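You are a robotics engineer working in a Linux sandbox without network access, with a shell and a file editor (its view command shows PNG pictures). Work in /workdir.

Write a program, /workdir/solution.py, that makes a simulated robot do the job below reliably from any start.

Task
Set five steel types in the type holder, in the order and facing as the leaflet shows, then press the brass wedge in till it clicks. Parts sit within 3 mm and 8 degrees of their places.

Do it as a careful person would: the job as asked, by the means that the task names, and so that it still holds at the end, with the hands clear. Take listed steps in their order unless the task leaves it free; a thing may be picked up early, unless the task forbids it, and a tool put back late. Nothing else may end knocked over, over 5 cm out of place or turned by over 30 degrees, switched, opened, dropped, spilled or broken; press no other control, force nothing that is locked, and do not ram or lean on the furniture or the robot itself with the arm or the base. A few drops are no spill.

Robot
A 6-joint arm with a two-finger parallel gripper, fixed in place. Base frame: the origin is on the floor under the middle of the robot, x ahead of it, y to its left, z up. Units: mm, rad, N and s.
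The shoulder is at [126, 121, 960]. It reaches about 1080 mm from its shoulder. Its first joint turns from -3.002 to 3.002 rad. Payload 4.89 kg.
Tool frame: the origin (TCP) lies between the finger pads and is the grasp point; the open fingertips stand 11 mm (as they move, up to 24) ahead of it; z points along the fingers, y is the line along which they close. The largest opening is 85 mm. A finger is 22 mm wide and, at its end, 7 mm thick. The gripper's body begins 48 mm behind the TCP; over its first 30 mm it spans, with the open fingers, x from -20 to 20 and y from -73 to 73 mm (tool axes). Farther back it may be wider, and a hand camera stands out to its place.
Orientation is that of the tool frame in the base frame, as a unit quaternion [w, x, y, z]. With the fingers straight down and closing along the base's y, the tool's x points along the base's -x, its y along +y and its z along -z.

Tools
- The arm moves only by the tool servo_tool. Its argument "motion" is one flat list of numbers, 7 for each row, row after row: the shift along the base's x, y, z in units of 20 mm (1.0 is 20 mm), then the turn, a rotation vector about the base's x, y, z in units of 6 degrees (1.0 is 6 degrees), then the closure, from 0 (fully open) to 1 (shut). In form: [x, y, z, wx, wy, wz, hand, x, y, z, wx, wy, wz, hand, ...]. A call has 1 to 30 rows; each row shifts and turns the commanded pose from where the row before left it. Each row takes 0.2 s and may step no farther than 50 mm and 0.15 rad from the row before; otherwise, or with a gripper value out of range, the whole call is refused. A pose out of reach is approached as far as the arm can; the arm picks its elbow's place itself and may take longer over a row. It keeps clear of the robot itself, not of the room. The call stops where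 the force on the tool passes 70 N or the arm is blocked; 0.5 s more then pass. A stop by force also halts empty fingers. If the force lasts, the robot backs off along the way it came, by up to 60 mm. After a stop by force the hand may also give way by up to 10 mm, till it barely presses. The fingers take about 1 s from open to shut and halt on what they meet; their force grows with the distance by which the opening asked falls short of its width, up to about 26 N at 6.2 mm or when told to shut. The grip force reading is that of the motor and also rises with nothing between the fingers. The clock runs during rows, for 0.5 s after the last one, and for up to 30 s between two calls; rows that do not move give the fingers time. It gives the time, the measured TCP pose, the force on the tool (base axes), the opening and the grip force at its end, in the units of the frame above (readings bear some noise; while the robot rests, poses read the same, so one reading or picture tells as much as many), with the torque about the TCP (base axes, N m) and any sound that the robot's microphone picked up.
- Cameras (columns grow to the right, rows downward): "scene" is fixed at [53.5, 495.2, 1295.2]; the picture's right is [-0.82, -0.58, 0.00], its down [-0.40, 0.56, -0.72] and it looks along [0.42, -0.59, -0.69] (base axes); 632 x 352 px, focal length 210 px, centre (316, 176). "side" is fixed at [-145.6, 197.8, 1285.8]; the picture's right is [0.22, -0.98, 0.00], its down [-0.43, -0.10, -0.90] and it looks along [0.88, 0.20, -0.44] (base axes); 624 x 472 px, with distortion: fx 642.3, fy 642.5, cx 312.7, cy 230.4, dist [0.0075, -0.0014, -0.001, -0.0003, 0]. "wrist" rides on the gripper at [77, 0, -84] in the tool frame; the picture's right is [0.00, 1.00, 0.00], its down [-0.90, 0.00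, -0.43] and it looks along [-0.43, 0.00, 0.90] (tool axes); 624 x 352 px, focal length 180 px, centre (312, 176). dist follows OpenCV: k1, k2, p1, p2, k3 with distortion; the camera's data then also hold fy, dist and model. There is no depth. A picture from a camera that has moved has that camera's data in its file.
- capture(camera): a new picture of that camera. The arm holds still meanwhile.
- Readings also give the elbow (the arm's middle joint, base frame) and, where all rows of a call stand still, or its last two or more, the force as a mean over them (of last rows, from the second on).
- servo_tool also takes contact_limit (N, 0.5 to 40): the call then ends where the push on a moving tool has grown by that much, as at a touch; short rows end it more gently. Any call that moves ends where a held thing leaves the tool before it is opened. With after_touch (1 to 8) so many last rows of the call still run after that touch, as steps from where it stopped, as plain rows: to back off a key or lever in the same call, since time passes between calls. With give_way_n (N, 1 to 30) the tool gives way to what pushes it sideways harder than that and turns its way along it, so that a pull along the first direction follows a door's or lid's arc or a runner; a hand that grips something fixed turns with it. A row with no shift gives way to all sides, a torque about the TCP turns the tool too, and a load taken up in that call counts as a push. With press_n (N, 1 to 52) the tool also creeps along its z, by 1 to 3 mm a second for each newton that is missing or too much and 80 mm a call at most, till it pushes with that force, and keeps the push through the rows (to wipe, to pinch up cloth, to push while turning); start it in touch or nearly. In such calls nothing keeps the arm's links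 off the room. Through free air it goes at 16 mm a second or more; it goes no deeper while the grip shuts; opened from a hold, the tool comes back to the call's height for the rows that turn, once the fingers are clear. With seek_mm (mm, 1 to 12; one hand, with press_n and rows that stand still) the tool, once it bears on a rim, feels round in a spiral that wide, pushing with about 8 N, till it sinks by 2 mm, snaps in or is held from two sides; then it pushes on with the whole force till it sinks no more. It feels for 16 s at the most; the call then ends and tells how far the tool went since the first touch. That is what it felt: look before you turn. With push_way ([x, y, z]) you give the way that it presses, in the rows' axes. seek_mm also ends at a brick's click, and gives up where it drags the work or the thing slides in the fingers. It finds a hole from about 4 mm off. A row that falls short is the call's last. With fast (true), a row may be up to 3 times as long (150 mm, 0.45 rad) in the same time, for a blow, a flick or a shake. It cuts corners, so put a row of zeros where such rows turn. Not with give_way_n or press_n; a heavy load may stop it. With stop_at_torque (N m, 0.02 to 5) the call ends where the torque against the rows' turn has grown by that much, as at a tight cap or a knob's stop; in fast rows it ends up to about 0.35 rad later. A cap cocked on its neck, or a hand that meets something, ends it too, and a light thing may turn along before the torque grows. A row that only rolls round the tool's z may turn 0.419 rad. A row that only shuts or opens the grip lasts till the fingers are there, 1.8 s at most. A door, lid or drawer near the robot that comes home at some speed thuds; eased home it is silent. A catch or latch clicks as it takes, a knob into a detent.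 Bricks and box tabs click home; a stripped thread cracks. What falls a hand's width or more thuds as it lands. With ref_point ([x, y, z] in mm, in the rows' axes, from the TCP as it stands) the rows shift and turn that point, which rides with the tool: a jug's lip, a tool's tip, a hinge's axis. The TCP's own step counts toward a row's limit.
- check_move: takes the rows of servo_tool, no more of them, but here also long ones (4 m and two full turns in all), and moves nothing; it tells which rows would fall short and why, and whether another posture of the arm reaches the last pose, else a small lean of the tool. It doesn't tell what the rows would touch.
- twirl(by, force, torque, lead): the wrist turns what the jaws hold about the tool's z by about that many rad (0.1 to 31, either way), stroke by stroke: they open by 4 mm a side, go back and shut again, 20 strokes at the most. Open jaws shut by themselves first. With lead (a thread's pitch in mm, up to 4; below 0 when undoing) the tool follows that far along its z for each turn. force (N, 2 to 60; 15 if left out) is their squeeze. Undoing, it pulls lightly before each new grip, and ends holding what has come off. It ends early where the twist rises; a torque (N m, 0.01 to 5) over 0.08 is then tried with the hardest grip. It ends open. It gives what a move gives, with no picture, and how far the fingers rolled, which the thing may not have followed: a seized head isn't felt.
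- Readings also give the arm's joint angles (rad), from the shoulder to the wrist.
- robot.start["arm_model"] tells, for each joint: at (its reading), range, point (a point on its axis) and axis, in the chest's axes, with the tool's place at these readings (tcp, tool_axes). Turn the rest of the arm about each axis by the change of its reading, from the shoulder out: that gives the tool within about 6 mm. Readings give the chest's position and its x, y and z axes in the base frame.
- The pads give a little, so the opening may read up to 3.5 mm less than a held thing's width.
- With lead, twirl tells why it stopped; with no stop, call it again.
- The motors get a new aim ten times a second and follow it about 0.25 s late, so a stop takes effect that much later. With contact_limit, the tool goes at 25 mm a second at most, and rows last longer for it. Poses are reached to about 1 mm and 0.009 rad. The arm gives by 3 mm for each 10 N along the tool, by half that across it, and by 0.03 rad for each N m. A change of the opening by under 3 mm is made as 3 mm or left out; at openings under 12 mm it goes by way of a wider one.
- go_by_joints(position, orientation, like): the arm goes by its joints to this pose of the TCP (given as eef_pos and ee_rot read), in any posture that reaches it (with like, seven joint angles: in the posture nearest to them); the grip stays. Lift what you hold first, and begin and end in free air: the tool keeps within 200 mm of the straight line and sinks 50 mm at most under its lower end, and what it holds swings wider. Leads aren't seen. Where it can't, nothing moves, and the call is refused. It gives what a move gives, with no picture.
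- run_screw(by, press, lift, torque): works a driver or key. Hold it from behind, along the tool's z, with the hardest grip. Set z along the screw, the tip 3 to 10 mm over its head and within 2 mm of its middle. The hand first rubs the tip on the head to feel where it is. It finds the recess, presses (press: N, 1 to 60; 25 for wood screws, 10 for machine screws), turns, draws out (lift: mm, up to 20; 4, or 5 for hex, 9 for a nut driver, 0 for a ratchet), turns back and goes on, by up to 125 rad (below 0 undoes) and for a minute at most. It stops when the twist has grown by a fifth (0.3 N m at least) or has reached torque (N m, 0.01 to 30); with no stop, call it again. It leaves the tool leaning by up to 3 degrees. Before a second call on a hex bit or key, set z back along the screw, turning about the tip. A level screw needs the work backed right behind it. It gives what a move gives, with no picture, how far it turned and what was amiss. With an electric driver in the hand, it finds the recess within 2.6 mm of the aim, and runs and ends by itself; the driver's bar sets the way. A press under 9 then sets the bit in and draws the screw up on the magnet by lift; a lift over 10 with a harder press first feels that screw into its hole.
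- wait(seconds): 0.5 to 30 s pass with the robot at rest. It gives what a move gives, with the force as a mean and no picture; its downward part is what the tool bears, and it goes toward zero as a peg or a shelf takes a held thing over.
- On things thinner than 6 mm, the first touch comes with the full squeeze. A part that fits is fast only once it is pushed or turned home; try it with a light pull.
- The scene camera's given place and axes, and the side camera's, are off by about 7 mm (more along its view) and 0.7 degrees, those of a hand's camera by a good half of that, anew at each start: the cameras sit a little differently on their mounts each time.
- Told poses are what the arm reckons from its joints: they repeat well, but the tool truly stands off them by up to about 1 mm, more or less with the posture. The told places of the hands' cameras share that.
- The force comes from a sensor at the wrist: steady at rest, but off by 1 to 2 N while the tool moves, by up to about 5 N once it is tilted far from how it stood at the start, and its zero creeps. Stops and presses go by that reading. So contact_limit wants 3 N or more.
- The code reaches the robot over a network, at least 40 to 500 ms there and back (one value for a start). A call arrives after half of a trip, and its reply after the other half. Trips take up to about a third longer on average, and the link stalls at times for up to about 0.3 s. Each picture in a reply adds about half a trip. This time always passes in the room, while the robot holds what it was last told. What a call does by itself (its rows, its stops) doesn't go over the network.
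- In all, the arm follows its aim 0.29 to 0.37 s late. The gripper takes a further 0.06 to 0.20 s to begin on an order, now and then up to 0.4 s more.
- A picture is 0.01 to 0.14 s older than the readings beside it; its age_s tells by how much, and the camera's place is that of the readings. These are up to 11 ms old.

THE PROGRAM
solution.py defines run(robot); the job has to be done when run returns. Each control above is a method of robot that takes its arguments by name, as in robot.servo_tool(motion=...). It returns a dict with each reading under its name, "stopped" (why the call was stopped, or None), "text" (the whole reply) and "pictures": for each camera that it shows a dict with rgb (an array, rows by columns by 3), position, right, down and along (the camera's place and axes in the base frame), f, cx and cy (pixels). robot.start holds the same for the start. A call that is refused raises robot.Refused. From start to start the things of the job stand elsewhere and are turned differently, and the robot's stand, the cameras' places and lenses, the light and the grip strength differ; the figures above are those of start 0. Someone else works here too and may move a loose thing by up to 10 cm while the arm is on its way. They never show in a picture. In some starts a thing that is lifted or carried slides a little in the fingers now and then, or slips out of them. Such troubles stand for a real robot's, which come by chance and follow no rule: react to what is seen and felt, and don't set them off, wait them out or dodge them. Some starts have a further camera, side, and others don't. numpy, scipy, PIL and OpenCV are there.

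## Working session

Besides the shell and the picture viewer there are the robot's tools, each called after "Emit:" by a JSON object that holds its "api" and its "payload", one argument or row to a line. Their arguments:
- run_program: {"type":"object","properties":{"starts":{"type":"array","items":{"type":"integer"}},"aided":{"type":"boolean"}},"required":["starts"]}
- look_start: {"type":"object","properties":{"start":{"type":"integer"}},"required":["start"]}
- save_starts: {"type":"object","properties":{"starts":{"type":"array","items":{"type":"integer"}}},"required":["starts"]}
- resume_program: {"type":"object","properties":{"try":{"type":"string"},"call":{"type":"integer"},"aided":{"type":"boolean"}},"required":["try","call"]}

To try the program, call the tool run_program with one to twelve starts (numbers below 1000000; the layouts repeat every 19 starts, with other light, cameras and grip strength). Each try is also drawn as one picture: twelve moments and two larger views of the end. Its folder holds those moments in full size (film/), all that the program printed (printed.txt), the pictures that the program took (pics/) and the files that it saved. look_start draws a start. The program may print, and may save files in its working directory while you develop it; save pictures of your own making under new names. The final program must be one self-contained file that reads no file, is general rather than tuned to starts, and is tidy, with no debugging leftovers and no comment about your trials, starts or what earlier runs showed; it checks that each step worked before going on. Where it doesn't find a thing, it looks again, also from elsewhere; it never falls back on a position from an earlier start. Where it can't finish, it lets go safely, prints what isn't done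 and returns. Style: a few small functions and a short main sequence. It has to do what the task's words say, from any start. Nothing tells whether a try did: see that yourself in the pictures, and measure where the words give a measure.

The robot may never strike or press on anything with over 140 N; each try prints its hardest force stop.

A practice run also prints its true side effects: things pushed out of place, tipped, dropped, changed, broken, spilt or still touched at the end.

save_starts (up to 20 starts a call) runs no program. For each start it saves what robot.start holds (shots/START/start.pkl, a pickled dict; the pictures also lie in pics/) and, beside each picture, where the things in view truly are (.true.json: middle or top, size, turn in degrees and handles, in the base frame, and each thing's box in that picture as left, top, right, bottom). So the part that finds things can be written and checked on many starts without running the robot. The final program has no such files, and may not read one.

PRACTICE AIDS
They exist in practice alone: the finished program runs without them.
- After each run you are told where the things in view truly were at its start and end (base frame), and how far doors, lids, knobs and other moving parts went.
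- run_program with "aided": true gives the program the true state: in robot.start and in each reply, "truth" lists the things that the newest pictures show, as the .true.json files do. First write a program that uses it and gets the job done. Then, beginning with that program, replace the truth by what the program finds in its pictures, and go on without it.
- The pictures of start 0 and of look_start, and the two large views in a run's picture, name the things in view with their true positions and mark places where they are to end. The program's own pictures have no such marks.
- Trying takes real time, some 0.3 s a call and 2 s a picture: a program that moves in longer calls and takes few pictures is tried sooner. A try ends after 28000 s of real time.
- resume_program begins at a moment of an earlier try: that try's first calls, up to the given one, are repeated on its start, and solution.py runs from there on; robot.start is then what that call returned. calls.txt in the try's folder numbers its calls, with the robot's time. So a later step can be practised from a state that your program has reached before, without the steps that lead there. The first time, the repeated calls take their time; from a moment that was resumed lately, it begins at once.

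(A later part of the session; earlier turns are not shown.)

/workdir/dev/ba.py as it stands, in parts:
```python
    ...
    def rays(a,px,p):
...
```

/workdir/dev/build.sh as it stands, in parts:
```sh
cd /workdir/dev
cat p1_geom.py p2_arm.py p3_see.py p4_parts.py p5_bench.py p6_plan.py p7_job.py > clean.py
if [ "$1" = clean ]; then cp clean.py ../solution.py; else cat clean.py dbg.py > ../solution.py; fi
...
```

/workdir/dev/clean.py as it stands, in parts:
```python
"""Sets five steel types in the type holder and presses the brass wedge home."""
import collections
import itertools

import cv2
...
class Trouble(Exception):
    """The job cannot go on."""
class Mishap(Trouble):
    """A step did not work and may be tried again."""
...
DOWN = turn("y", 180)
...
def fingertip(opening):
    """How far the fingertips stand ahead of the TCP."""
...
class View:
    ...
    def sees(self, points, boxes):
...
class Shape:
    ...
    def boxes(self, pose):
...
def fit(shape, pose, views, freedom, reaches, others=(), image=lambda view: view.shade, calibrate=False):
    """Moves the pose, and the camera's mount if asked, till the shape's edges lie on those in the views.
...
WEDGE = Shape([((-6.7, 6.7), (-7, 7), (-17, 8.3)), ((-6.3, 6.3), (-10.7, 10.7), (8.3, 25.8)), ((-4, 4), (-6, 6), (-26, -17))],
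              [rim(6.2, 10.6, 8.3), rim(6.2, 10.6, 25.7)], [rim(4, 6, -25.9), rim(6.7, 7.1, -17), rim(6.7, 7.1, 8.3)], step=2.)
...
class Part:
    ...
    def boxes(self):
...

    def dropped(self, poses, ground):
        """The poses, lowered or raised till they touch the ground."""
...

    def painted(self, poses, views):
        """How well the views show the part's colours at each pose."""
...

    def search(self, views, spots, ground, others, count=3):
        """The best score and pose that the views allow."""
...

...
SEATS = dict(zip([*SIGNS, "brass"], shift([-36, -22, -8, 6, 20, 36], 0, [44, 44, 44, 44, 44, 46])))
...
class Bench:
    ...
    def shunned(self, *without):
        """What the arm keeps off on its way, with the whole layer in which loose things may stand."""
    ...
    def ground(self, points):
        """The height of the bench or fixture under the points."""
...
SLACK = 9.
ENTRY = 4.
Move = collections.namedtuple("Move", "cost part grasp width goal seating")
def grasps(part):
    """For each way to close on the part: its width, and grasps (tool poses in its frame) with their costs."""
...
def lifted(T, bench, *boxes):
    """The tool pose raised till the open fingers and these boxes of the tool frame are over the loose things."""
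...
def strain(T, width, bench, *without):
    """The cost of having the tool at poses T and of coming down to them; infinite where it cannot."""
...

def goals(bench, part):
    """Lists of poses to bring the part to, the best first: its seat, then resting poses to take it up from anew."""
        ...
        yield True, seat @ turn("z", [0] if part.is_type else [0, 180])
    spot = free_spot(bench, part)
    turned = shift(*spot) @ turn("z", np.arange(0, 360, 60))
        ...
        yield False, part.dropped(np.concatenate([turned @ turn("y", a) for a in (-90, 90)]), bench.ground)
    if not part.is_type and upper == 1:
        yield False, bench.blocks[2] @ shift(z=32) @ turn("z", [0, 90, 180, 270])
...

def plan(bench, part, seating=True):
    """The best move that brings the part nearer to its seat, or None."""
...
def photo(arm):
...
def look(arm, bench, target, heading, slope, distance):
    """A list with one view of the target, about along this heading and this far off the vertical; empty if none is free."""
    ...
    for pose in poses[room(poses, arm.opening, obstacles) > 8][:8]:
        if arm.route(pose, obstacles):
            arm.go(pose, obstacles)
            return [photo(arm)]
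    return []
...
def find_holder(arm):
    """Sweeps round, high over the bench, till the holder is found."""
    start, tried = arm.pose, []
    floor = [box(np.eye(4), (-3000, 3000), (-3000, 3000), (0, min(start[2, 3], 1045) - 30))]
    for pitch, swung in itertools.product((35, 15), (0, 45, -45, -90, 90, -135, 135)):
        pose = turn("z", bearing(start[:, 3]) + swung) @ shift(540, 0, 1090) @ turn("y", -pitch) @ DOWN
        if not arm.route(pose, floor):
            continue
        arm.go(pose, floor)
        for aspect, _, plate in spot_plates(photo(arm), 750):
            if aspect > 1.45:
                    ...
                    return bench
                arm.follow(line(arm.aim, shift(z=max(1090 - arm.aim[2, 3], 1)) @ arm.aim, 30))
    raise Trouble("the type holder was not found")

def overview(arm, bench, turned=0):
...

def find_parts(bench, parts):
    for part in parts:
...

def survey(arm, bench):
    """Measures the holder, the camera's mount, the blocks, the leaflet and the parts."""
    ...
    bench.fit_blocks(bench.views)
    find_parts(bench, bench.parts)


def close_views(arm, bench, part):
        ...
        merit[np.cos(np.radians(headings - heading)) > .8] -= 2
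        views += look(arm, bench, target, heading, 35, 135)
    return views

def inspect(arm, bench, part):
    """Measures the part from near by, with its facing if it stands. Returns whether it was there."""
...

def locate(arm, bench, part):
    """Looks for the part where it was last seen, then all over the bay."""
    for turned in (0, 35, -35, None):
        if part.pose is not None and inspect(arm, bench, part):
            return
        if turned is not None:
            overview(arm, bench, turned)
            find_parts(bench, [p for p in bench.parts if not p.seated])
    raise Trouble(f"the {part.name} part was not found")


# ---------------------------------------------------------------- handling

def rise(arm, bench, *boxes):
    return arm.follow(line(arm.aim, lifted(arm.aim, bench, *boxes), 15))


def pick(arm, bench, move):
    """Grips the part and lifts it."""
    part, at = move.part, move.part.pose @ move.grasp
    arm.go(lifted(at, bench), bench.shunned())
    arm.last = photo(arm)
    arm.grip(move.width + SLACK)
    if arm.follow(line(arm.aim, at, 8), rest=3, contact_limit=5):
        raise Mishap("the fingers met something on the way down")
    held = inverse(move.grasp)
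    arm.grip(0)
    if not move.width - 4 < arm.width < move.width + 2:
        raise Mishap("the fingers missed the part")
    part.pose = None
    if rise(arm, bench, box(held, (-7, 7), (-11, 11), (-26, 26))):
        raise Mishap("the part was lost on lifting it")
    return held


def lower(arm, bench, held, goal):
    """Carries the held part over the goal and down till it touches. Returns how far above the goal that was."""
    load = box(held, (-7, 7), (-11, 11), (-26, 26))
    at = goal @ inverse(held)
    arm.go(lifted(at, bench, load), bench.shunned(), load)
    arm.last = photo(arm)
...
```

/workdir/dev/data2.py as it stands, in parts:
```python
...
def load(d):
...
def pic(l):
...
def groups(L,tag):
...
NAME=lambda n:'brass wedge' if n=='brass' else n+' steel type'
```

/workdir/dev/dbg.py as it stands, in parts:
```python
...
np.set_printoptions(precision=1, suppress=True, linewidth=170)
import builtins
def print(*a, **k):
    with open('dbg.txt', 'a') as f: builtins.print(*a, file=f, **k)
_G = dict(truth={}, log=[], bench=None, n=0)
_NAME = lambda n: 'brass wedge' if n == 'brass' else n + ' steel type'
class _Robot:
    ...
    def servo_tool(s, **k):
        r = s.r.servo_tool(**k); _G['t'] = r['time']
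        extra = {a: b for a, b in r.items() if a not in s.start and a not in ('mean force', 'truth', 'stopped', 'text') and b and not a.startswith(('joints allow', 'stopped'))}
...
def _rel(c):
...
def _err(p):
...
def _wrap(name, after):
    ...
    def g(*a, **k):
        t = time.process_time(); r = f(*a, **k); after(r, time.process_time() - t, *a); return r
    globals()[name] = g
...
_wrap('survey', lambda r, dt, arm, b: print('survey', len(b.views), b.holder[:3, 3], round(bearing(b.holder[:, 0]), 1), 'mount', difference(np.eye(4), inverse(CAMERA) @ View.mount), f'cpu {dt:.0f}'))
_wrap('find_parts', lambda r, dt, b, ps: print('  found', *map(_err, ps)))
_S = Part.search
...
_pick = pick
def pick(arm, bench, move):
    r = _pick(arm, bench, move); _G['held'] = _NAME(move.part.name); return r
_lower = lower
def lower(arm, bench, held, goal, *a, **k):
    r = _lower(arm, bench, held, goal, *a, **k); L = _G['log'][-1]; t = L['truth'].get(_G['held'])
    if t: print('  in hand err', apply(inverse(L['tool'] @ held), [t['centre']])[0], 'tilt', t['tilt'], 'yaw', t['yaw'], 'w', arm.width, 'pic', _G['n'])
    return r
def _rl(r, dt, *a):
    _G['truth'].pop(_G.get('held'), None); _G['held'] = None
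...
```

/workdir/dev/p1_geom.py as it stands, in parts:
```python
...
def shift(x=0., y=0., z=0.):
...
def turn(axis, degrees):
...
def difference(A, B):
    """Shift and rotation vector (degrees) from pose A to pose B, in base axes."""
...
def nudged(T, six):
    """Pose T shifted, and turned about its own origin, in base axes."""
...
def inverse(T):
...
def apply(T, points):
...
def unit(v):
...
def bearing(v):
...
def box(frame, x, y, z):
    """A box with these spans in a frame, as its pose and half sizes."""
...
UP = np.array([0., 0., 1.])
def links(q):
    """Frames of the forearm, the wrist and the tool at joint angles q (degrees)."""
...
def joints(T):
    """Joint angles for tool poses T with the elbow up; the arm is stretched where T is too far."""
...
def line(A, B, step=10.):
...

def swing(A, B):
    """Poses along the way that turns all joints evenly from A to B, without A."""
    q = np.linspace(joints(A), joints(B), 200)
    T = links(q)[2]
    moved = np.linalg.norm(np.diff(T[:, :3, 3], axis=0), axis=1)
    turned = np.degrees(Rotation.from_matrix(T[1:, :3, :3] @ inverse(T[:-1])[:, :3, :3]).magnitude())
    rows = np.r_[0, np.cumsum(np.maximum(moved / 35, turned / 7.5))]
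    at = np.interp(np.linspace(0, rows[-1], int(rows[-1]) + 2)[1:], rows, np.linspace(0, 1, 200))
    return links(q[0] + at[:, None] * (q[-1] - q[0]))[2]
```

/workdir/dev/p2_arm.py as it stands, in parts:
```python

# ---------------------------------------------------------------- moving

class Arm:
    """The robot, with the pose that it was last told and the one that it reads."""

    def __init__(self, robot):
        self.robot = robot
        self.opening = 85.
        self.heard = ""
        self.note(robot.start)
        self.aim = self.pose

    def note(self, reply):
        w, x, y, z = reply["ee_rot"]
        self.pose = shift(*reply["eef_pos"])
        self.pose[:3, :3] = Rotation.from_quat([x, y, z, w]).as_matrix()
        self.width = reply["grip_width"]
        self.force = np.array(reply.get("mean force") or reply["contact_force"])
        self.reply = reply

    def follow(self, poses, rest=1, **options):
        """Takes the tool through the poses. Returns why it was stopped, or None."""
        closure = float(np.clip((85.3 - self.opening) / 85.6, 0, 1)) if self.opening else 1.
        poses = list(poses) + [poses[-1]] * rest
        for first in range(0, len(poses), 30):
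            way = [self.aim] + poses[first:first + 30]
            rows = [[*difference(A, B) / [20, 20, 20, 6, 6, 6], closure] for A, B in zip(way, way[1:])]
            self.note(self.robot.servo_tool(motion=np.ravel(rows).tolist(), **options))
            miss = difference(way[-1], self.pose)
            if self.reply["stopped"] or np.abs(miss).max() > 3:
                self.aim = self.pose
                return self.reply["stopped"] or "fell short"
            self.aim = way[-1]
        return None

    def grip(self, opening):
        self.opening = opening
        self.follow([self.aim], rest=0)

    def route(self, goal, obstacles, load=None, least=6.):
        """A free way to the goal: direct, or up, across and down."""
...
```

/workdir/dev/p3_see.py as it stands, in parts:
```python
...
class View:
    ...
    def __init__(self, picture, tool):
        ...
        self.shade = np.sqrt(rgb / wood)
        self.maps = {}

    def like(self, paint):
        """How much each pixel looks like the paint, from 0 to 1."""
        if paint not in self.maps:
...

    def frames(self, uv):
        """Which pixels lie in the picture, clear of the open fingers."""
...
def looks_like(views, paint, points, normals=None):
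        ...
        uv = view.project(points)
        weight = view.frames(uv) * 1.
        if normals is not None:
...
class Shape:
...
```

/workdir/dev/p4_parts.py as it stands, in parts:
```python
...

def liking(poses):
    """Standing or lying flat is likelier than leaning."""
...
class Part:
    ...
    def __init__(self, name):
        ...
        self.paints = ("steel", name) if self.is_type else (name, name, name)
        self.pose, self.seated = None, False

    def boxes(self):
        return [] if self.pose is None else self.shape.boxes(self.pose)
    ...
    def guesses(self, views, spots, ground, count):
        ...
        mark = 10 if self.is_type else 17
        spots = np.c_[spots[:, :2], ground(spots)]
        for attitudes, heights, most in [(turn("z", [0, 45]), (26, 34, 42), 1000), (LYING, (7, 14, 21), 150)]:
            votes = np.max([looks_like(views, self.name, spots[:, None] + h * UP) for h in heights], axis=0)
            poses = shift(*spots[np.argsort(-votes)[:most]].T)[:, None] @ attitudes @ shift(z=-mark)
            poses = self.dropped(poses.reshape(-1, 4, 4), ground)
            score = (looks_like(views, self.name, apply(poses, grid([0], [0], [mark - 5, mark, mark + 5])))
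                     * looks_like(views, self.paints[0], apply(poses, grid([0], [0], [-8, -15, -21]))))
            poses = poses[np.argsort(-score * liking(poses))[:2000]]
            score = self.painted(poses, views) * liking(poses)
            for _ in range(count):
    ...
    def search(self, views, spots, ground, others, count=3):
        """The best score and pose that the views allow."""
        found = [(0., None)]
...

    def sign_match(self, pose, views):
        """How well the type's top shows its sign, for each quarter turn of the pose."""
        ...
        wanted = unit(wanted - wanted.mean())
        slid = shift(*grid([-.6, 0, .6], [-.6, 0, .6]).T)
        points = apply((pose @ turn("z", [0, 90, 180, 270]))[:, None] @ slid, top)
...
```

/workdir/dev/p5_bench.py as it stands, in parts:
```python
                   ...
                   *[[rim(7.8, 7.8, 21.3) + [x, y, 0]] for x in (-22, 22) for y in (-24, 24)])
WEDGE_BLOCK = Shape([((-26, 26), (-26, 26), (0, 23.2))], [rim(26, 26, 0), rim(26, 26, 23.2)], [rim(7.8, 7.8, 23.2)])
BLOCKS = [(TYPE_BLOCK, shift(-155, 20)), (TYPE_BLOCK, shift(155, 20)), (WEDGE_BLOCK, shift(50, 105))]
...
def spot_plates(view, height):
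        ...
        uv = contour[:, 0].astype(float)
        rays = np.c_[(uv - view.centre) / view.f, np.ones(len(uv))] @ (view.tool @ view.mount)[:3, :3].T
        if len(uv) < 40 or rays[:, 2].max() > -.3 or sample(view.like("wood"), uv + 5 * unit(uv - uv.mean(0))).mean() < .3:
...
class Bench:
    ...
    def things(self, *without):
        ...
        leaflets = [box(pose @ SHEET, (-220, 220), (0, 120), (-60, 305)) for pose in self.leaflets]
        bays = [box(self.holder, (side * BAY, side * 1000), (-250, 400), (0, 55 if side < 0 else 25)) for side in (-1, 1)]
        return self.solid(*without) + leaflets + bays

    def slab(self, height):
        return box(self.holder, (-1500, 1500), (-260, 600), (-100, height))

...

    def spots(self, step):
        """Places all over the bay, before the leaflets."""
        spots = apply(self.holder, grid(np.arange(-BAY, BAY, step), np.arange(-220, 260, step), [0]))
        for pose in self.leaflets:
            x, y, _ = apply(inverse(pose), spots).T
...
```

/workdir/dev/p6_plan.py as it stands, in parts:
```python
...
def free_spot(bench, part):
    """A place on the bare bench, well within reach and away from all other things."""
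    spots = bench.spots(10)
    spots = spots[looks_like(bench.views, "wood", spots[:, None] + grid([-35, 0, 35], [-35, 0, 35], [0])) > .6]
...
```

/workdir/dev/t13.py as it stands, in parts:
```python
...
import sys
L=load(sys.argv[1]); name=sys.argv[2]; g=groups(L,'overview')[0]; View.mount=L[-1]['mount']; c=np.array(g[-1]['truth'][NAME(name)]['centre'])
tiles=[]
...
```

View /tmp/a.png

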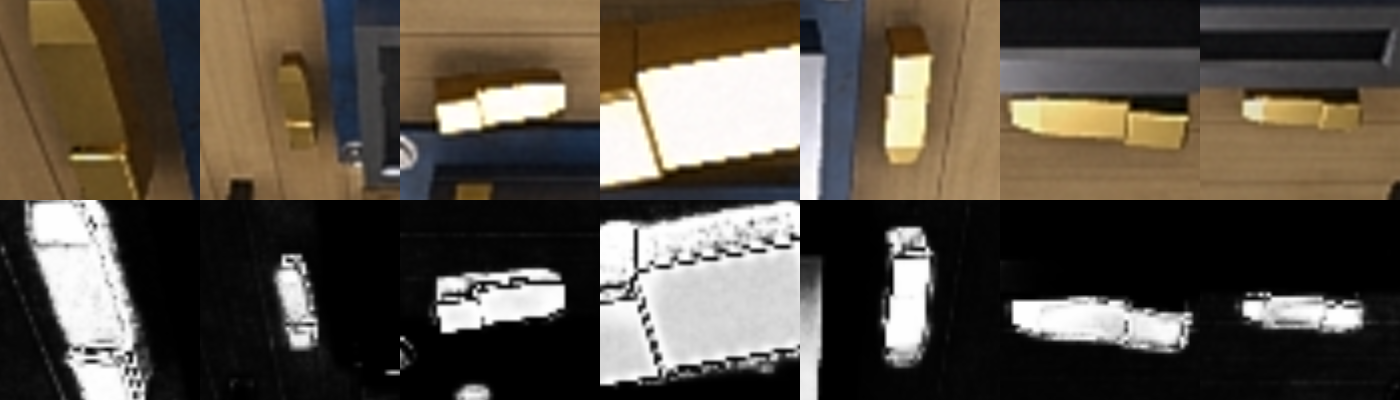

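```bash
cd /workdir/dev && cp -r /workdir/dev /tmp/dev_v1 && python - <<'E'
def sub(f,*pairs):
    s=open(f).read()
    for a,b in pairs:
        if isinstance(a,tuple):
            i=s.index(a[0]); j=s.index(a[1],i) if a[1] else len(s); s=s[:i]+b+s[j:]
        else:
            assert s.count(a)==1,(f,a,s.count(a)); s=s.replace(a,b)
    open(f,'w').write(s)
open('ed.py','w').write('''def sub(f,*pairs):
    s=open(f).read()
    for a,b in pairs:
        if isinstance(a,tuple):
            i=s.index(a[0]); j=s.index(a[1],i) if a[1] else len(s); s=s[:i]+b+s[j:]
        else:
            assert s.count(a)==1,(f,a,s.count(a)); s=s.replace(a,b)
    open(f,'w').write(s)
''')
sub('p1_geom.py',(("def swing(",None),'''def swing(A, B):
    """Poses along an arc round the base from A to B, without A, that keeps the wrist from winding up."""
    share = np.linspace(0, 1, 100)
    T = links(np.linspace(joints(A), joints(B), 100))[2]
    radius, angle, z = np.linspace(*[(np.hypot(*P[:2, 3]), bearing(P[:, 3]), P[2, 3]) for P in (A, B)], 100).T
    T[:, :3, 3] = (turn("z", angle) @ shift(radius, 0, z))[:, :3, 3]
    steps = np.array([difference(P, Q) for P, Q in zip(T, T[1:])])
    rows = np.r_[0, np.cumsum(np.linalg.norm(steps.reshape(-1, 2, 3), axis=2) @ [1 / 40, 1 / 8])]
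    at = np.interp(np.linspace(0, rows[-1], int(rows[-1]) + 2)[1:], rows, share) * 99
    return [nudged(T[min(int(i), 98)], steps[min(int(i), 98)] * (i - min(int(i), 98))) for i in at]
'''))
sub('p1_geom.py',(("def swing(",None),'''def swing(A, B):
    """Poses along an arc round the base from A to B, without A, that keeps the wrist from winding up."""
    def poses(count):
        T = links(np.linspace(joints(A), joints(B), count + 1))[2]
        radius, angle, z = np.linspace(*[(np.hypot(*P[:2, 3]), bearing(P[:, 3]), P[2, 3]) for P in (A, B)], count + 1).T
        T[:, :3, 3] = (turn("z", angle) @ shift(radius, 0, z))[:, :3, 3]
        return T
    steps = np.array([difference(P, Q) for P, Q in itertools.pairwise(poses(20))]) / [35, 35, 35, 7.5, 7.5, 7.5]
    return poses(int(20 * np.linalg.norm(steps.reshape(-1, 3), axis=1).max()) + 1)[1:]
'''))
open('p2_arm.py','w').write('''

# ---------------------------------------------------------------- moving

class Arm:
    """The robot, with the pose that it was last told (aim) and the one that it reads (pose)."""

    def __init__(self, robot):
        self.robot = robot
        self.opening = 85.
        self.heard = ""
        self.note(robot.start)
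        self.aim = self.pose

    def note(self, reply):
        w, x, y, z = reply["ee_rot"]
        self.pose = shift(*reply["eef_pos"])
        self.pose[:3, :3] = Rotation.from_quat([x, y, z, w]).as_matrix()
        self.width = reply["grip_width"]
        self.force = np.array(reply.get("mean force") or reply["contact_force"])
        self.heard += str(reply.get("heard") or "")

    def holds(self):
        return self.opening == 0 and self.width > 5

    def follow(self, poses, rest=2, **options):
        """Takes the tool through the poses. Returns whether a touch ended the move early."""
        closure = float(np.clip((85.3 - self.opening) / 85.6, 0, 1)) if self.opening else 1.
        poses = list(poses) + [poses[-1]] * rest
        for first in range(0, len(poses), 30):
            way = [self.aim] + poses[first:first + 30]
            rows = [[*difference(A, B) / [20, 20, 20, 6, 6, 6], closure] for A, B in itertools.pairwise(way)]
            reply = self.robot.servo_tool(motion=np.ravel(rows).tolist(), **options)
            self.note(reply)
            stop = reply["stopped"]
            if stop and "as was asked" in stop:
                along = unit((poses[-1] - self.aim)[:3, 3])
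                self.aim = shift(*along * (along @ (self.pose - self.aim)[:3, 3])) @ self.aim
                return True
            self.aim = self.pose if stop else way[-1]
            if stop:
                raise (Mishap if "left the tool" in stop else Trouble)(stop)
        return False

    def step(self, x=0., y=0., z=0., **options):
        return self.follow(line(self.aim, shift(x, y, z) @ self.aim, 4 if options else 15), **options)

    def grip(self, opening):
        if opening != self.opening:
            self.opening = opening
            self.follow([self.aim], rest=0)

    def route(self, goal, obstacles, load=None):
        """A free way to the goal, direct or else up, across and down; None if there is none."""
        start = self.aim
        needed = min(6, room(np.array([start, goal]), self.opening, obstacles, load).min() - .5)
        top = max(start[2, 3], goal[2, 3])
        for height in [None] + [top + h for h in (0, 15, 30, 60, 100, 150)]:
            A, B = start.copy(), goal.copy()
            if height:
                A[2, 3] = B[2, 3] = height
            legs = [(A, line(start, A, 30)), (B, swing(A, B)), (goal, line(B, goal, 30))]
            way = [T for last, (end, leg) in zip([start, A, B], legs) if not np.allclose(last, end) for T in leg]
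            fine = np.array([T for P, Q in zip([start] + way, way) for T in line(P, Q, 8)] + [goal])
            if room(fine, self.opening, obstacles, load).min() >= needed:
                return way or [goal]
        return None

    def go(self, goal, obstacles, load=None):
        """Goes to the goal through free air. Returns whether it got there."""
        for _ in range(2):
            way = self.route(goal, obstacles, load)
            if way is None:
                return False
            self.follow(way)
            miss = np.abs(difference(goal, self.pose)).max()
            if miss < 1.2:
                return True
            self.aim = self.pose
        return miss < 3
''')
sub('p3_see.py',
("        self.maps = {}\n","        self.maps = {}\n        self.pixels = np.dstack(np.mgrid[:len(rgb), :rgb.shape[1]][::-1]).astype(np.float32)\n        self.usable = np.float32(self.frames(self.pixels))\n"),
("    def frames(self, uv):",'''    def rays(self, uv):
        return np.c_[(uv - self.centre) / self.f, np.ones(len(uv))] @ (self.tool @ self.mount)[:3, :3].T

    def blank(self, boxes):
        """Leaves the pixels that show these boxes out of the search for colours."""
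        coarse = self.pixels[2::4, 2::4]
        clear = unhidden(self.eye, self.eye + 2000 * self.rays(coarse.reshape(-1, 2)), boxes)
        self.usable *= cv2.resize(np.float32(clear).reshape(coarse.shape[:2]), self.usable.shape[::-1])

    def frames(self, uv):'''),
("weight = view.frames(uv) * 1.","weight = sample(view.usable, uv)"))
sub('p4_parts.py',
("        self.pose, self.seated = None, False\n","        self.pose, self.seated = None, False\n        self.leads, self.failed = [], []\n"),
(("        for attitudes, heights, most in","            poses = self.dropped(poses.reshape"),'''        for attitudes, heights in [(turn("z", [0, 45]), (26, 34, 42)), (LYING, (7, 14, 21))]:
            votes = np.max([looks_like(views, self.name, spots[:, None] + h * UP) for h in heights], axis=0)
            poses = shift(*peaks(spots, votes, 2 * count).T)[:, None] @ attitudes @ shift(z=-mark)
'''),
("def liking(",'''def peaks(spots, votes, count):
    """The best spots round each of the highest peaks of the votes."""
    best = []
    for _ in range(count):
        far = np.linalg.norm(spots - spots[np.argmax(votes)], axis=1)
        best += list(np.argsort(-votes * (far < 14))[:24])
        votes = votes * (far > 14)
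    return spots[best]


def liking('''),
("The best score and pose that the views allow.","Scores and poses that the views allow, the best first."),
("    def sign_match(self, pose, views):","    def sign_match(self, pose, views, play=(-.6, 0, .6)):"),
("shift(*grid([-.6, 0, .6], [-.6, 0, .6]).T)","shift(*grid(play, play).T)"))
sub('p5_bench.py',
("WEDGE_BLOCK = Shape([((-26, 26), (-26, 26), (0, 23.2))], [rim(26, 26, 0), rim(26, 26, 23.2)], [rim(7.8, 7.8, 23.2)])",
'''WEDGE_BLOCK = Shape([((-26, 26), (-26, 26), (0, 6))]
                    + [(*spans, (6, 23.2)) for wall in ((-26, -7.8), (7.8, 26)) for spans in itertools.permutations([wall, (-26, 26)])],
                    [rim(26, 26, 0), rim(26, 26, 23.2)], [rim(7.8, 7.8, 23.2)])'''),
("rays = np.c_[(uv - view.centre) / view.f, np.ones(len(uv))] @ (view.tool @ view.mount)[:3, :3].T","rays = view.rays(uv)"),
(("        bays = [box(","    def slab"),'''        places = apply(inverse(self.holder), [self.holder[:3, 3]] + [p.pose[:3, 3] for p in self.parts if p.pose is not None])
        bays = [box(self.holder, (side * max(BAY, max(side * places[:, 0]) + 70), side * 1000), (-250, 400), (0, 55))
                for side in (-1, 1)]
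        return self.solid(*without) + leaflets + bays

    def blanked(self, views):
        """The views without the leaflets, whose print has the colours of the parts."""
        for view in views:
            view.blank([box(pose @ SHEET, (-230, 230), (-8, 8), (-8, 310)) for pose in self.leaflets])
        return views

'''),
("(-1500, 1500), (-260, 600)","(-1500, 1500), (-400, 600)"),
(("    def spots(self, step):","        for pose in self.leaflets:"),'''    def spots(self, step, wide=BAY, front=-230):
        """Places all over the bay, before the leaflets."""
        spots = apply(self.holder, grid(np.arange(-wide, wide, step), np.arange(front, 260, step), [0]))
'''))
sub('p6_plan.py',("bench.spots(10)","bench.spots(10, BAY - 40, -170)"))
E
cat > t14.py <<'E'
exec(''.join(open(f).read() for f in ['p1_geom.py','p3_see.py','p4_parts.py','p5_bench.py']))
from data2 import *
import sys,time
for d in sys.argv[1:]:
    L=load(d); G=groups(L,'overview')
    if not G: continue
    View.mount=L[-1]['mount']; b=Bench(L[-1]['holder']); t0=time.time()
    for gi,g in enumerate(G[:2]):
        V=[View(pic(l),l['tool']) for l in g]
        if gi==0: b.orient(V); b.fit_blocks(V)
        b.blanked(V); out=d[-7:]+':'
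        for p in b.parts: p.pose=None
        for p in b.parts:
            c=np.array(g[-1]['truth'][NAME(p.name)]['centre']); F=p.search(V,b.spots(4),b.ground,b.solid(p)); p.pose=F[0][1]
            T=[s for s,P in F if P is not None and np.linalg.norm(P[:3,3]-c)<4]; N=[s for s,P in F if P is not None and np.linalg.norm(P[:3,3]-c)>25]
            out+=f" {p.name[:2]} {max(T,default=0):.2f}/{max(N,default=0):.2f}"+'!'*(max(T,default=0)<F[0][0])
        print(out.replace('0.','.'),round(time.time()-t0),flush=True)
E
(python t14.py ../runs/012_start* > /tmp/o1 2>&1 &  python t14.py ../runs/013_start* ../runs/010_start5 > /tmp/o2 2>&1; wait); cat /tmp/o1 /tmp/o2
```

```text
Traceback (most recent call last):
  File "/workdir/dev/t14.py", line 16, in <module>
    out+=f" {p.name[:2]} {max(T,default=0):.2f}/{max(N,default=0):.2f}"+'!'*(max(T,default=0)<F[0][0])
                                                                        ~~~^^~~~~~~~~~~~~~~~~~~~~~~~~~
TypeError: can't multiply sequence by non-int of type 'numpy.bool'
Traceback (most recent call last):
  File "/workdir/dev/t14.py", line 16, in <module>
    out+=f" {p.name[:2]} {max(T,default=0):.2f}/{max(N,default=0):.2f}"+'!'*(max(T,default=0)<F[0][0])
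                                                                        ~~~^^~~~~~~~~~~~~~~~~~~~~~~~~~
TypeError: can't multiply sequence by non-int of type 'numpy.bool'
```

```bash
cd /workdir/dev && sed -i "s/'!'\*(max/'!'*int(max/" t14.py && export OMP_NUM_THREADS=1 && (python t14.py ../runs/012_start* > /tmp/o1 2>&1 &  python t14.py ../runs/013_start* ../runs/010_start5 > /tmp/o2 2>&1; wait); cat /tmp/o1 /tmp/o2
```

```text
_start0: wh .00/.07! bl .20/.03 gr .23/.00 ye .27/.00 re .28/.00 br .31/.07 13
_start1: wh .42/.05 bl .39/.09 gr .40/.00 ye .30/.00 re .35/.00 br .40/.08 13
start11: wh .43/.03 bl .23/.06 gr .27/.00 ye .29/.00 re .35/.00 br .39/.08 13
_start2: wh .38/.03 bl .29/.04 gr .21/.00 ye .25/.00 re .24/.00 br .33/.06 13
_start3: wh .00/.03! bl .40/.00 gr .45/.00 ye .33/.00 re .39/.00 br .25/.00 13
_start3: wh .00/.02! bl .40/.08 gr .45/.00 ye .32/.00 re .40/.00 br .25/.00 24
_start4: wh .27/.01 bl .27/.00 gr .24/.00 ye .24/.00 re .30/.00 br .36/.00 14
_start4: wh .27/.01 bl .25/.00 gr .24/.00 ye .23/.00 re .30/.00 br .36/.09 26
_start6: wh .00/.04! bl .37/.10 gr .39/.00 ye .25/.00 re .43/.00 br .45/.08 13
_start6: wh .00/.04! bl .35/.07 gr .38/.00 ye .25/.00 re .42/.00 br .43/.10 24
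_start7: wh .37/.01 bl .32/.05 gr .33/.00 ye .27/.00 re .32/.00 br .34/.00 14
_start9: wh .00/.04! bl .35/.06 gr .42/.00 ye .30/.00 re .34/.00 br .37/.05 14
start12: wh .39/.03 bl .38/.00 gr .34/.00 ye .30/.00 re .32/.00 br .44/.07 12
start14: wh .00/.07! bl .17/.00 gr .21/.00 ye .21/.00 re .24/.01 br .26/.05 13
start15: wh .00/.04! bl .32/.00 gr .26/.00 ye .28/.00 re .31/.00 br .33/.06 13
start16: wh .43/.08 bl .34/.09 gr .36/.00 ye .28/.00 re .31/.00 br .40/.07 13
start17: wh .00/.03! bl .35/.00 gr .34/.00 ye .26/.00 re .19/.00 br .37/.00 12
start18: wh .40/.06 bl .30/.05 gr .42/.00 ye .30/.00 re .27/.00 br .40/.09 13
_start8: wh .38/.04 bl .36/.05 gr .29/.00 ye .26/.00 re .33/.00 br .36/.07 14
_start5: wh .25/.04 bl .20/.03 gr .25/.00 ye .26/.00 re .13/.00 br .31/.08 12
```

```bash
cd /workdir/dev && python - <<'E'
from ed import sub
sub('p4_parts.py',(("        spots = np.c_[spots[:, :2], ground(spots)]","            poses = self.dropped(poses.reshape"),'''        spots = np.c_[spots[:, :2], ground(spots)]
        around = (turn("z", np.arange(0, 360, 24)) @ shift(21, 0, 7))[:, None, :3, 3]
        for attitudes, heights, body in [(turn("z", [0, 45]), (26, 34, 42), grid([0], [0], [6, 12, 18])[None]),
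                                         (LYING, (7, 14, 21), around)]:
            votes = np.max([looks_like(views, self.name, spots[:, None] + h * UP) for h in heights], axis=0)
            best = np.argsort(-votes)[:2500]
            votes = votes[best] * looks_like(views, self.paints[0], spots[best, None, None] + body).max(1)
            poses = shift(*peaks(spots[best], votes, 2 * count).T)[:, None] @ attitudes @ shift(z=-mark)
'''))
E
export OMP_NUM_THREADS=1; (python t14.py ../runs/012_start* > /tmp/o1 2>&1 &  python t14.py ../runs/013_start* ../runs/010_start5 > /tmp/o2 2>&1; wait); cat /tmp/o1 /tmp/o2
```

```text
_start0: wh .29/.11 bl .20/.00 gr .23/.00 ye .27/.00 re .28/.00 br .31/.07 13
_start1: wh .42/.12 bl .39/.09 gr .40/.00 ye .30/.00 re .35/.00 br .40/.08 14
start11: wh .43/.12 bl .23/.06 gr .27/.00 ye .29/.00 re .35/.00 br .39/.08 14
_start2: wh .38/.13 bl .29/.04 gr .21/.00 ye .25/.00 re .24/.00 br .33/.07 14
_start3: wh .39/.11 bl .39/.00 gr .45/.00 ye .33/.00 re .39/.00 br .25/.00 15
_start3: wh .38/.12 bl .40/.00 gr .45/.00 ye .32/.00 re .40/.00 br .25/.00 27
_start4: wh .27/.07 bl .27/.00 gr .24/.00 ye .24/.00 re .30/.00 br .36/.00 14
_start4: wh .27/.07 bl .25/.00 gr .24/.00 ye .23/.00 re .30/.00 br .36/.09 26
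_start6: wh .44/.15 bl .37/.11 gr .39/.00 ye .25/.00 re .43/.00 br .45/.08 13
_start6: wh .42/.14 bl .35/.08 gr .38/.00 ye .25/.00 re .42/.00 br .43/.10 25
_start7: wh .37/.08 bl .32/.05 gr .33/.00 ye .27/.00 re .32/.00 br .34/.00 13
_start9: wh .39/.13 bl .35/.06 gr .42/.00 ye .30/.00 re .34/.00 br .37/.05 13
start12: wh .39/.09 bl .38/.00 gr .34/.00 ye .30/.00 re .32/.00 br .44/.07 13
start14: wh .23/.10 bl .17/.00 gr .21/.00 ye .21/.00 re .24/.02 br .26/.05 14
start15: wh .33/.05 bl .32/.00 gr .26/.00 ye .28/.00 re .31/.00 br .33/.06 14
start16: wh .43/.12 bl .34/.09 gr .35/.00 ye .28/.00 re .31/.00 br .40/.07 14
start17: wh .00/.05! bl .35/.00 gr .34/.00 ye .26/.00 re .19/.00 br .37/.08 14
start18: wh .40/.12 bl .30/.05 gr .42/.00 ye .30/.00 re .27/.00 br .40/.09 13
_start8: wh .38/.07 bl .36/.05 gr .29/.00 ye .26/.00 re .33/.00 br .36/.07 14
_start5: wh .25/.12 bl .20/.03 gr .25/.00 ye .26/.00 re .13/.00 br .31/.08 13
```

```bash
cd /workdir/dev && cat > t15.py <<'E'
exec(''.join(open(f).read() for f in ['p1_geom.py','p3_see.py','p4_parts.py','p5_bench.py']))
from data2 import *
import sys,time
np.set_printoptions(precision=0,suppress=True,linewidth=170)
for d in sys.argv[1:]:
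    L=load(d); g=groups(L,'overview')[0]
    View.mount=L[-1]['mount']; b=Bench(L[-1]['holder']); V=[View(pic(l),l['tool']) for l in g]; b.orient(V); b.blanked(V); p=b.parts[0]
    print(d[-7:],*[f'{s:.2f}{apply(inverse(b.holder),[P[:3,3]])[0]}{P[2,2]:.1f}' for s,P in p.search(V,b.spots(4),b.ground,b.solid(p),5) if P is not None][:14:2])
E
python t15.py ../runs/013_start17 ../runs/012_start6 ../runs/012_start2 ../runs/010_start5
```

```text
start17 0.33[-8. 75. 24.]1.0 0.33[-8. 75. 24.]1.0 0.05[   7. -229.    7.]0.0 0.02[  -6. -237.    7.]0.0 0.02[  60. -229.   24.]1.0 0.01[  -7. -231.   24.]1.0 0.01[  -4. -231.   24.]1.0
_start6 0.44[ 25. -34.  32.]1.0 0.17[ 26. -31.  32.]1.0 0.15[-33.  -1.  49.]0.0 0.11[ 13. -15.  44.]1.0 0.10[ 13. -15.  44.]1.0 0.10[ 14. -15.  44.]1.0 0.10[ 24. -15.  44.]1.0
_start2 0.38[101. -71.  24.]1.0 0.38[101. -71.  24.]1.0 0.14[-33.  -1.  49.]0.0 0.13[-33.  -1.  49.]0.0 0.08[35.  0. 44.]1.0 0.07[-34.  -5.  49.]0.0 0.07[-36. -15.  44.]1.0
_start5 0.25[-107. -170.   24.]1.0 0.20[-107. -171.   24.]1.0 0.12[-109. -174.   24.]1.0 0.10[-110. -174.   24.]1.0 0.06[-40.  -5.  49.]0.0 0.06[ 49. -11.  44.]1.0 0.05[ 52. -10.  44.]1.0
```

```bash
cd /workdir/dev && cat > t16.py <<'E'
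exec(''.join(open(f).read() for f in ['p1_geom.py','p3_see.py','p4_parts.py','p5_bench.py']))
from data2 import *
import sys,time
np.set_printoptions(precision=1,suppress=True,linewidth=170)
tiles=[]
for d in sys.argv[1:]:
    L=load(d); g=groups(L,'overview')[0]
    View.mount=L[-1]['mount']; H=L[-1]['holder']; P=[pic(l) for l in g]; V=[View(p,l['tool']) for p,l in zip(P,g)]
    pts=apply(H,grid(np.arange(-450,450,1.5),np.arange(330,-330,-1.5),[0])); S=[]
    for v,p in zip(V,P):
        uv=v.project(pts); s=sample(np.float32(p['rgb']),uv); s[~v.frames(uv)]=np.nan; S.append(s)
    im=np.nan_to_num(np.nanmedian(S,0)).reshape(600,440,3).transpose(1,0,2).astype(np.uint8).copy()
    for y in (-300,-200,-100,0,100,200): cv2.line(im,(0,int((330-y)/1.5)),(20,int((330-y)/1.5)),(255,0,0))
    for x in (-275,275): cv2.line(im,(int((450+x)/1.5),0),(int((450+x)/1.5),440),(255,0,0))
    tiles.append(im)
cv2.imwrite('/tmp/a.png',np.hstack(tiles)[...,::-1])
E
python t16.py ../runs/013_start17 ../runs/012_start3 2>&1 | grep -v Warn
```

```text
(no output)
```

View /tmp/a.png

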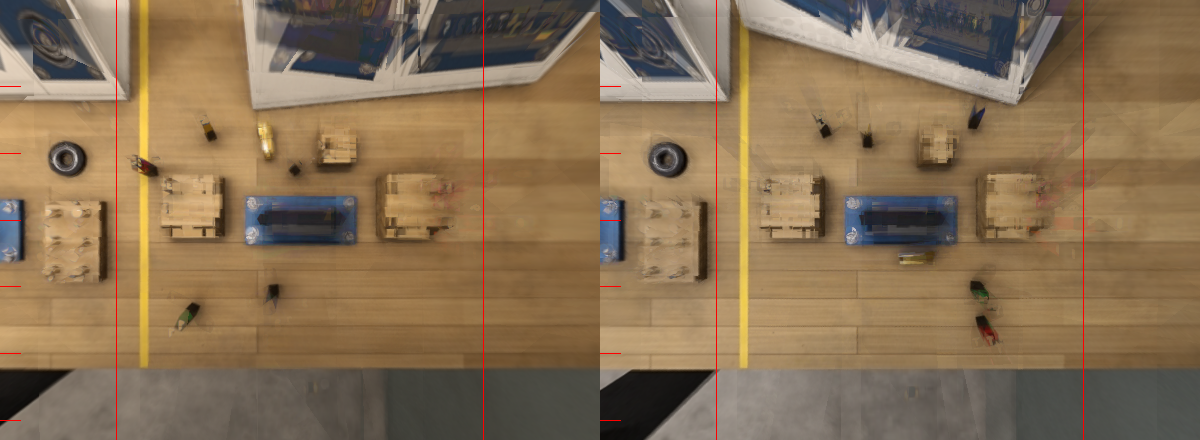

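```bash
cd /workdir/dev && python - <<'E'
from ed import sub
sub('p5_bench.py',("front=-230","front=-212"))
sub('p4_parts.py',("others, count=3):","others, count):"))
sub('p6_plan.py',("BAY - 40, -170","BAY - 40, -145"),("ENTRY = 4.","ENTRY = 6."),
(("def goals(","    spot = free_spot"),'''def goals(bench, part, aside):
    """Sets of poses to bring the part to, the best first: its seat, then resting poses to take it up from anew."""
    if not aside and (not part.is_type or part.pose[2, 2] > .99):
        yield True, bench.holder @ SEATS[part.name] @ turn("z", [0] if part.is_type else [0, 180])
'''),
("    if not part.is_type and upper == 1:","    if not part.is_type and upper == 1 and not aside:"),
(("def plan(",None),'''def plan(bench, part, aside=False):
    """The best move that brings the part nearer to its seat, or else aside; None if there is none."""
    picks = []
    for width, G, cost in grasps(part):
        cost = cost + strain(part.pose @ G, width, bench, part)
        for grasp in part.failed:
            cost = cost + 1.5 * (np.sum(G[:, :3, :3] * grasp[:3, :3], axis=(1, 2)) > 2.9)
        best = np.argsort(cost)[:min(np.isfinite(cost).sum(), 1500)]
        picks.append((width, G[best], cost[best]))
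    for is_seat, poses in goals(bench, part, aside):
        moves = []
        for goal, (width, G, cost) in itertools.product(poses, picks):
            usable = np.abs(G[:, 1, 1]) > .9 if is_seat else np.abs((goal @ G)[:, 2, 1]) < .2
            if not usable.any():
                continue
            total = cost[usable] + strain(goal @ G[usable], width, bench, part)
            if is_seat:
                total[bench.room(goal @ shift(ENTRY + 2, 0, -3) @ G[usable], width, part) < 0] = np.inf
            moves.append(Move(total.min(), part, G[usable][np.argmin(total)], width, goal, is_seat))
        best = min(moves, key=lambda move: move.cost, default=None)
        if best and np.isfinite(best.cost):
            return best
    return None
'''))
sub('p7_job.py',
('''        if arm.route(pose, obstacles):
            arm.go(pose, obstacles)
''','''        if arm.go(pose, obstacles):
'''),
('''        if not arm.route(pose, floor):
            continue
        arm.go(pose, floor)
''','''        if not arm.go(pose, floor):
            continue
'''),
("                arm.follow(line(arm.aim, shift(z=max(1090 - arm.aim[2, 3], 1)) @ arm.aim, 30))\n","                arm.step(z=max(1090 - arm.aim[2, 3], 1))\n"),
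("    start, tried = arm.pose, []\n","    start = arm.pose\n"),
(("def find_parts(","def survey("),'''def find_parts(bench, wide=BAY):
    """Notes where each loose part may be, going by the overview."""
    loose, views = [part for part in bench.parts if not part.seated], bench.blanked(bench.views)
    for part in loose:
        part.pose, part.leads = None, []
    for part in loose:
        for score, pose in part.search(views, bench.spots(4, wide), bench.ground, bench.solid(part), 5):
            if score > .05 and all(np.linalg.norm((pose - lead)[:3, 3]) > 25 for lead in part.leads):
                part.leads.append(pose)
        part.next_lead()


'''),
("    find_parts(bench, bench.parts)\n","    find_parts(bench)\n"),
("        views += look(arm, bench, target, heading, 35, 135)\n    return views","        views += look(arm, bench, target, heading, 35, 135)\n    return bench.blanked(views)"),
(("def locate(",None),'''def locate(arm, bench, part):
    """Looks for the part where it may be, and then all over the bay from other sides."""
    for turned in (0, 35, -35, 70, None):
        while part.pose is not None:
            if inspect(arm, bench, part):
                return
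            part.next_lead()
        if turned is not None:
            overview(arm, bench, turned)
            find_parts(bench, BAY + abs(turned))
    raise Trouble(f"the {part.name} part was not found")


def sits(bench, part, views):
    """Whether the views show the part in its seat, and a type the right way round."""
    seat = bench.holder @ SEATS[part.name]
    if part.is_type:
        match = np.max([part.sign_match(seat @ shift(.7), [view], np.arange(-1.6, 1.7, .4)) for view in views], axis=0)
        return match[0] > .75 and np.argmax(match) == 0
    pose, met = fit(WEDGE, seat, views, [2, 1, 3, 1, 3, 1], [5, 3, 2, 1.5], bench.solid(part))
    head = looks_like(views, part.name, apply(pose, grid([-4, 0, 4], [-8, 0, 8], [25.7])))
    return met > .25 and head > .3 and np.abs(difference(seat, pose)).max() < 3


def check_seats(arm, bench):
    """Looks at the holder. A part that does not sit, and all after it, count as loose again."""
    arm.grip(85)
    doubtful, views = [part for part in bench.parts if part.seated], []
    for heading, slope in [(90, 25), (-90, 25), (45, 15), (135, 15), (90, 40)]:
        if doubtful:
            views += look(arm, bench, apply(bench.holder, [(0, 0, 66)])[0], bearing(bench.holder[:, 0]) + heading, slope, 130)
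        if len(views) > 1:
            doubtful = [part for part in doubtful if not sits(bench, part, views)]
    if doubtful:
        print(f"The {doubtful[0].name} part does not sit right.")
        for part in bench.parts[bench.parts.index(doubtful[0]):]:
            part.seated = False
    return not doubtful


# ---------------------------------------------------------------- handling

def bulk(held):
    """A box round a part that has this pose in the tool's frame."""
    return box(held, (-7, 7), (-11, 11), (-26, 26))


def rise(arm, bench, *boxes):
    arm.follow(line(arm.aim, lifted(arm.aim, bench, *boxes), 15))


def release(arm, bench):
    """Opens the fingers a little if they are shut, and takes them up and clear."""
    if arm.opening == 0:
        arm.grip(max(arm.width, 14) + SLACK)
    rise(arm, bench)


def pick(arm, bench, move):
    """Grips the part and lifts it."""
    part, at = move.part, move.part.pose @ move.grasp
    if not arm.go(lifted(at, bench), bench.shunned()):
        raise Mishap(f"the hand did not get over the {part.name} part")
    view = photo(arm)
    if view.sees(apply(part.pose, grid([0], [0], [-24, 24])), part.shape.boxes(shift(z=-999))).all():
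        print('  hover', part.painted(part.pose[None], [view]))
    arm.grip(move.width + SLACK)
    if arm.follow(line(arm.aim, at, 8), rest=3, contact_limit=5):
        raise Mishap(f"the fingers met something at the {part.name} part")
    arm.grip(0)
    if not move.width - 4 < arm.width < move.width + 2:
        raise Mishap(f"the fingers missed the {part.name} part")
    part.pose, part.leads = None, []
    rise(arm, bench, bulk(inverse(move.grasp)))


def sink(arm, level):
    """Lowers the hand toward this level, yielding sideways, till its load stands. Returns how far short that is."""
    idle = arm.force
    arm.step(z=level - 4 - arm.aim[2, 3], contact_limit=5)
    for _ in range(25):
        arm.step(z=-2, rest=3)
        push = arm.force - idle
        print('    sink', round(arm.pose[2, 3] - level, 1), push.round(1))
        if push[2] > 14 or push[2] > 5 + np.hypot(*push[:2]) or arm.pose[2, 3] < level - 6:
            break
        if np.hypot(*push[:2]) > 1.5:
            arm.step(*np.clip(.15 * push[:2], -1, 1))
    short = arm.pose[2, 3] - level
    arm.step(z=arm.pose[2, 3] - arm.aim[2, 3] + .5)
    return short


def put(arm, bench, move, goal):
    """Brings the held part over the goal and lowers it; if it catches, tries beside. Returns whether it went down."""
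    at, load = goal @ move.grasp, bulk(inverse(move.grasp))
    if not arm.go(lifted(at, bench, load), bench.shunned(), load):
        return False
    arm.last = photo(arm)
    for x, y in [(0, 0), (0, 1.5), (0, -1.5), (4, 0), (-4, 0), (0, 3), (0, -3)]:
        beside = shift(*bench.holder[:3, :2] @ [x, y]) @ at
        arm.step(*(beside - arm.aim)[:2, 3], rest=3)
        if sink(arm, at[2, 3]) < 11:
            return True
        arm.step(z=8)
    rise(arm, bench, load)
    return False


def carry_out(arm, bench, move):
    """Takes the part to the move's goal; a type enters the slot beside its seat and is slid up to its neighbour."""
    part, origin = move.part, move.part.pose
    slides = move.seating and part.is_type
    part.failed.append(move.grasp)
    pick(arm, bench, move)
    if not put(arm, bench, move, move.goal @ shift(ENTRY * slides)):
        if not put(arm, bench, move, origin):
            raise Trouble(f"the {part.name} part could not be put down")
        part.pose = origin
        raise Mishap(f"the {part.name} part did not go in")
    if slides:
        arm.step(z=1)
        arm.follow(line(arm.aim, shift(*-(ENTRY + 5) * bench.holder[:3, 0]) @ arm.aim, 1), contact_limit=5)
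    part.pose, part.seated = move.goal, move.seating
    part.failed.pop()
    release(arm, bench)


def next_move(arm, bench):
    """A move for the next part in the leaflet's order, or for another that is in its way."""
    part, *others = [part for part in bench.parts if not part.seated]
    on_holder = [other for other in others[::-1] if other.pose is not None
                 and np.all(np.abs(apply(inverse(bench.holder), [other.pose[:3, 3]])[0, :2]) < [70, 42])]
    for candidate in on_holder + [part]:
        locate(arm, bench, candidate)
        move = plan(bench, candidate, aside=candidate is not part)
        if move:
            return move
    places = np.array([part.pose, bench.holder @ SEATS[part.name]])[:, :3, 3]
    gaps = {other: np.linalg.norm(places - other.pose[:3, 3], axis=1).min() for other in others if other.pose is not None}
    for other in sorted(gaps, key=gaps.get):
        if gaps[other] < 100:
            locate(arm, bench, other)
            move = plan(bench, other, aside=True)
            if move:
                return move
    raise Trouble(f"the {part.name} part cannot be gripped")


def set_parts(arm, bench):
    """Seats the types in their order and then the wedge, and recovers from mishaps."""
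    for _ in range(30):
        try:
            move = next_move(arm, bench)
            carry_out(arm, bench, move)
            if move.seating and check_seats(arm, bench) and bench.parts[-1].seated:
                return
        except Mishap as mishap:
            print(f"Looking again: {mishap}.")
            release(arm, bench)
            overview(arm, bench)
            check_seats(arm, bench)
            find_parts(bench)
    raise Trouble("too many tries")


def press_wedge(arm, bench):
    """Presses on the wedge's head with shut fingertips till it clicks."""
    wedge = bench.parts[-1]
    top = bench.holder @ SEATS[wedge.name] @ shift(1, 0, 26)
    poses = np.array([top @ turn("z", yaw) @ turn("y", lean) @ DOWN @ shift(-9 * np.sign(lean), 0, -fingertip(0))
                      for lean in (0, 8, -8, 16, -16) for yaw in (90, -90)])
    arm.grip(0)
    for at in poses[bench.room(shift(z=5) @ poses, 0, wedge) > 1]:
        if not arm.go(shift(z=20) @ at, bench.shunned()):
            continue
        idle, arm.heard = arm.force, ""
        arm.step(z=-28, contact_limit=5)
        for _ in range(30):
            if arm.heard or arm.force[2] - idle[2] > 45 or arm.pose[2, 3] < at[2, 3] - 5:
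                break
            arm.step(z=-1.5)
        print('press', arm.heard, (arm.pose - at)[:3, 3], arm.force)
        rise(arm, bench)
        if "snap" in arm.heard or "click" in arm.heard:
            return
    raise Trouble("the wedge did not click")


def let_go(arm):
    """Sets down whatever is held, and takes the hand up."""
    with contextlib.suppress(Trouble, arm.robot.Refused):
        if arm.holds():
            arm.step(z=-250, contact_limit=5)
            arm.grip(arm.width + SLACK)
        arm.step(z=80)


def run(robot):
    arm, bench = Arm(robot), None
    try:
        bench = find_holder(arm)
        survey(arm, bench)
        set_parts(arm, bench)
        press_wedge(arm, bench)
        if not check_seats(arm, bench):
            raise Trouble("a part has left its seat")
        arm.step(z=60)
        print("The five types are set and the wedge has clicked in.")
    except (Trouble, robot.Refused) as trouble:
        let_go(arm)
        loose = [part.name for part in bench.parts if not part.seated] if bench else list(SEATS)
        print(f"The job is not done: {trouble}. Parts not set: {', '.join(loose) or 'none'}.")
'''))
sub('p4_parts.py',("    def dropped(self, poses, ground):",'''    def next_lead(self):
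        self.pose = self.leads.pop(0) if self.leads else None

    def dropped(self, poses, ground):'''))
sub('p1_geom.py',("import collections\n","import collections\nimport contextlib\n"))
sub('p2_arm.py',("4 if options else 15",'4 if "contact_limit" in options else 15'))
sub('dbg.py',("lambda r, dt, b, ps: print('  found', *map(_err, ps)))","lambda r, dt, b, *a: print('  found', *[_err(p) for p in b.parts if not p.seated]))"),
("r = f(*a, **k); after(r, time.process_time() - t, *a)","r = f(*a, **k); after(r, time.process_time() - t, *a)"),
("    r = _pick(arm, bench, move); _G['held'] = _NAME(move.part.name); return r","    _G['held'] = _NAME(move.part.name); _pick(arm, bench, move)"),
(("_lower = lower","    if t: print('  in hand"),'''_put = put
def put(arm, bench, move, goal):
    n = _G['n']; r = _put(arm, bench, move, goal); L = _G['log'][-1]; t = n < _G['n'] and L['truth'].get(_G['held']); held = inverse(move.grasp)
'''),
("def _rl(","""_sits = sits
def sits(bench, part, views):
    r = _sits(bench, part, views); t = _G['truth'].get(_NAME(part.name))
    if not r: print('  sits False', part.name, len(views), t and (_rel(t['centre']), t['yaw'], t['tilt']), 'pic', _G['n'])
    return r
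_go = Arm.go
def _g(arm, goal, *a):
    r = _go(arm, goal, *a)
    if not r or not np.allclose(arm.aim, goal): print('  go', r, difference(goal, arm.pose), joints(goal).round(), _G['text'][-160:].replace('\\n', ' ') if not r else '')
    return r
Arm.go = _g
def _rl("""),
("_G['t'] = r['time']","_G['t'] = r['time']; _G['text'] = r['text']"),
("import builtins\ndef print(*a, **k):\n","import builtins\ndef print(*a, **k):\n    if str(a[0]).startswith(('The ', 'Looking')): builtins.print(*a)\n"))
E
sh build.sh; grep -n "^def \|^class " clean.py | wc -l
```

```text
1166 clean.py
70
```

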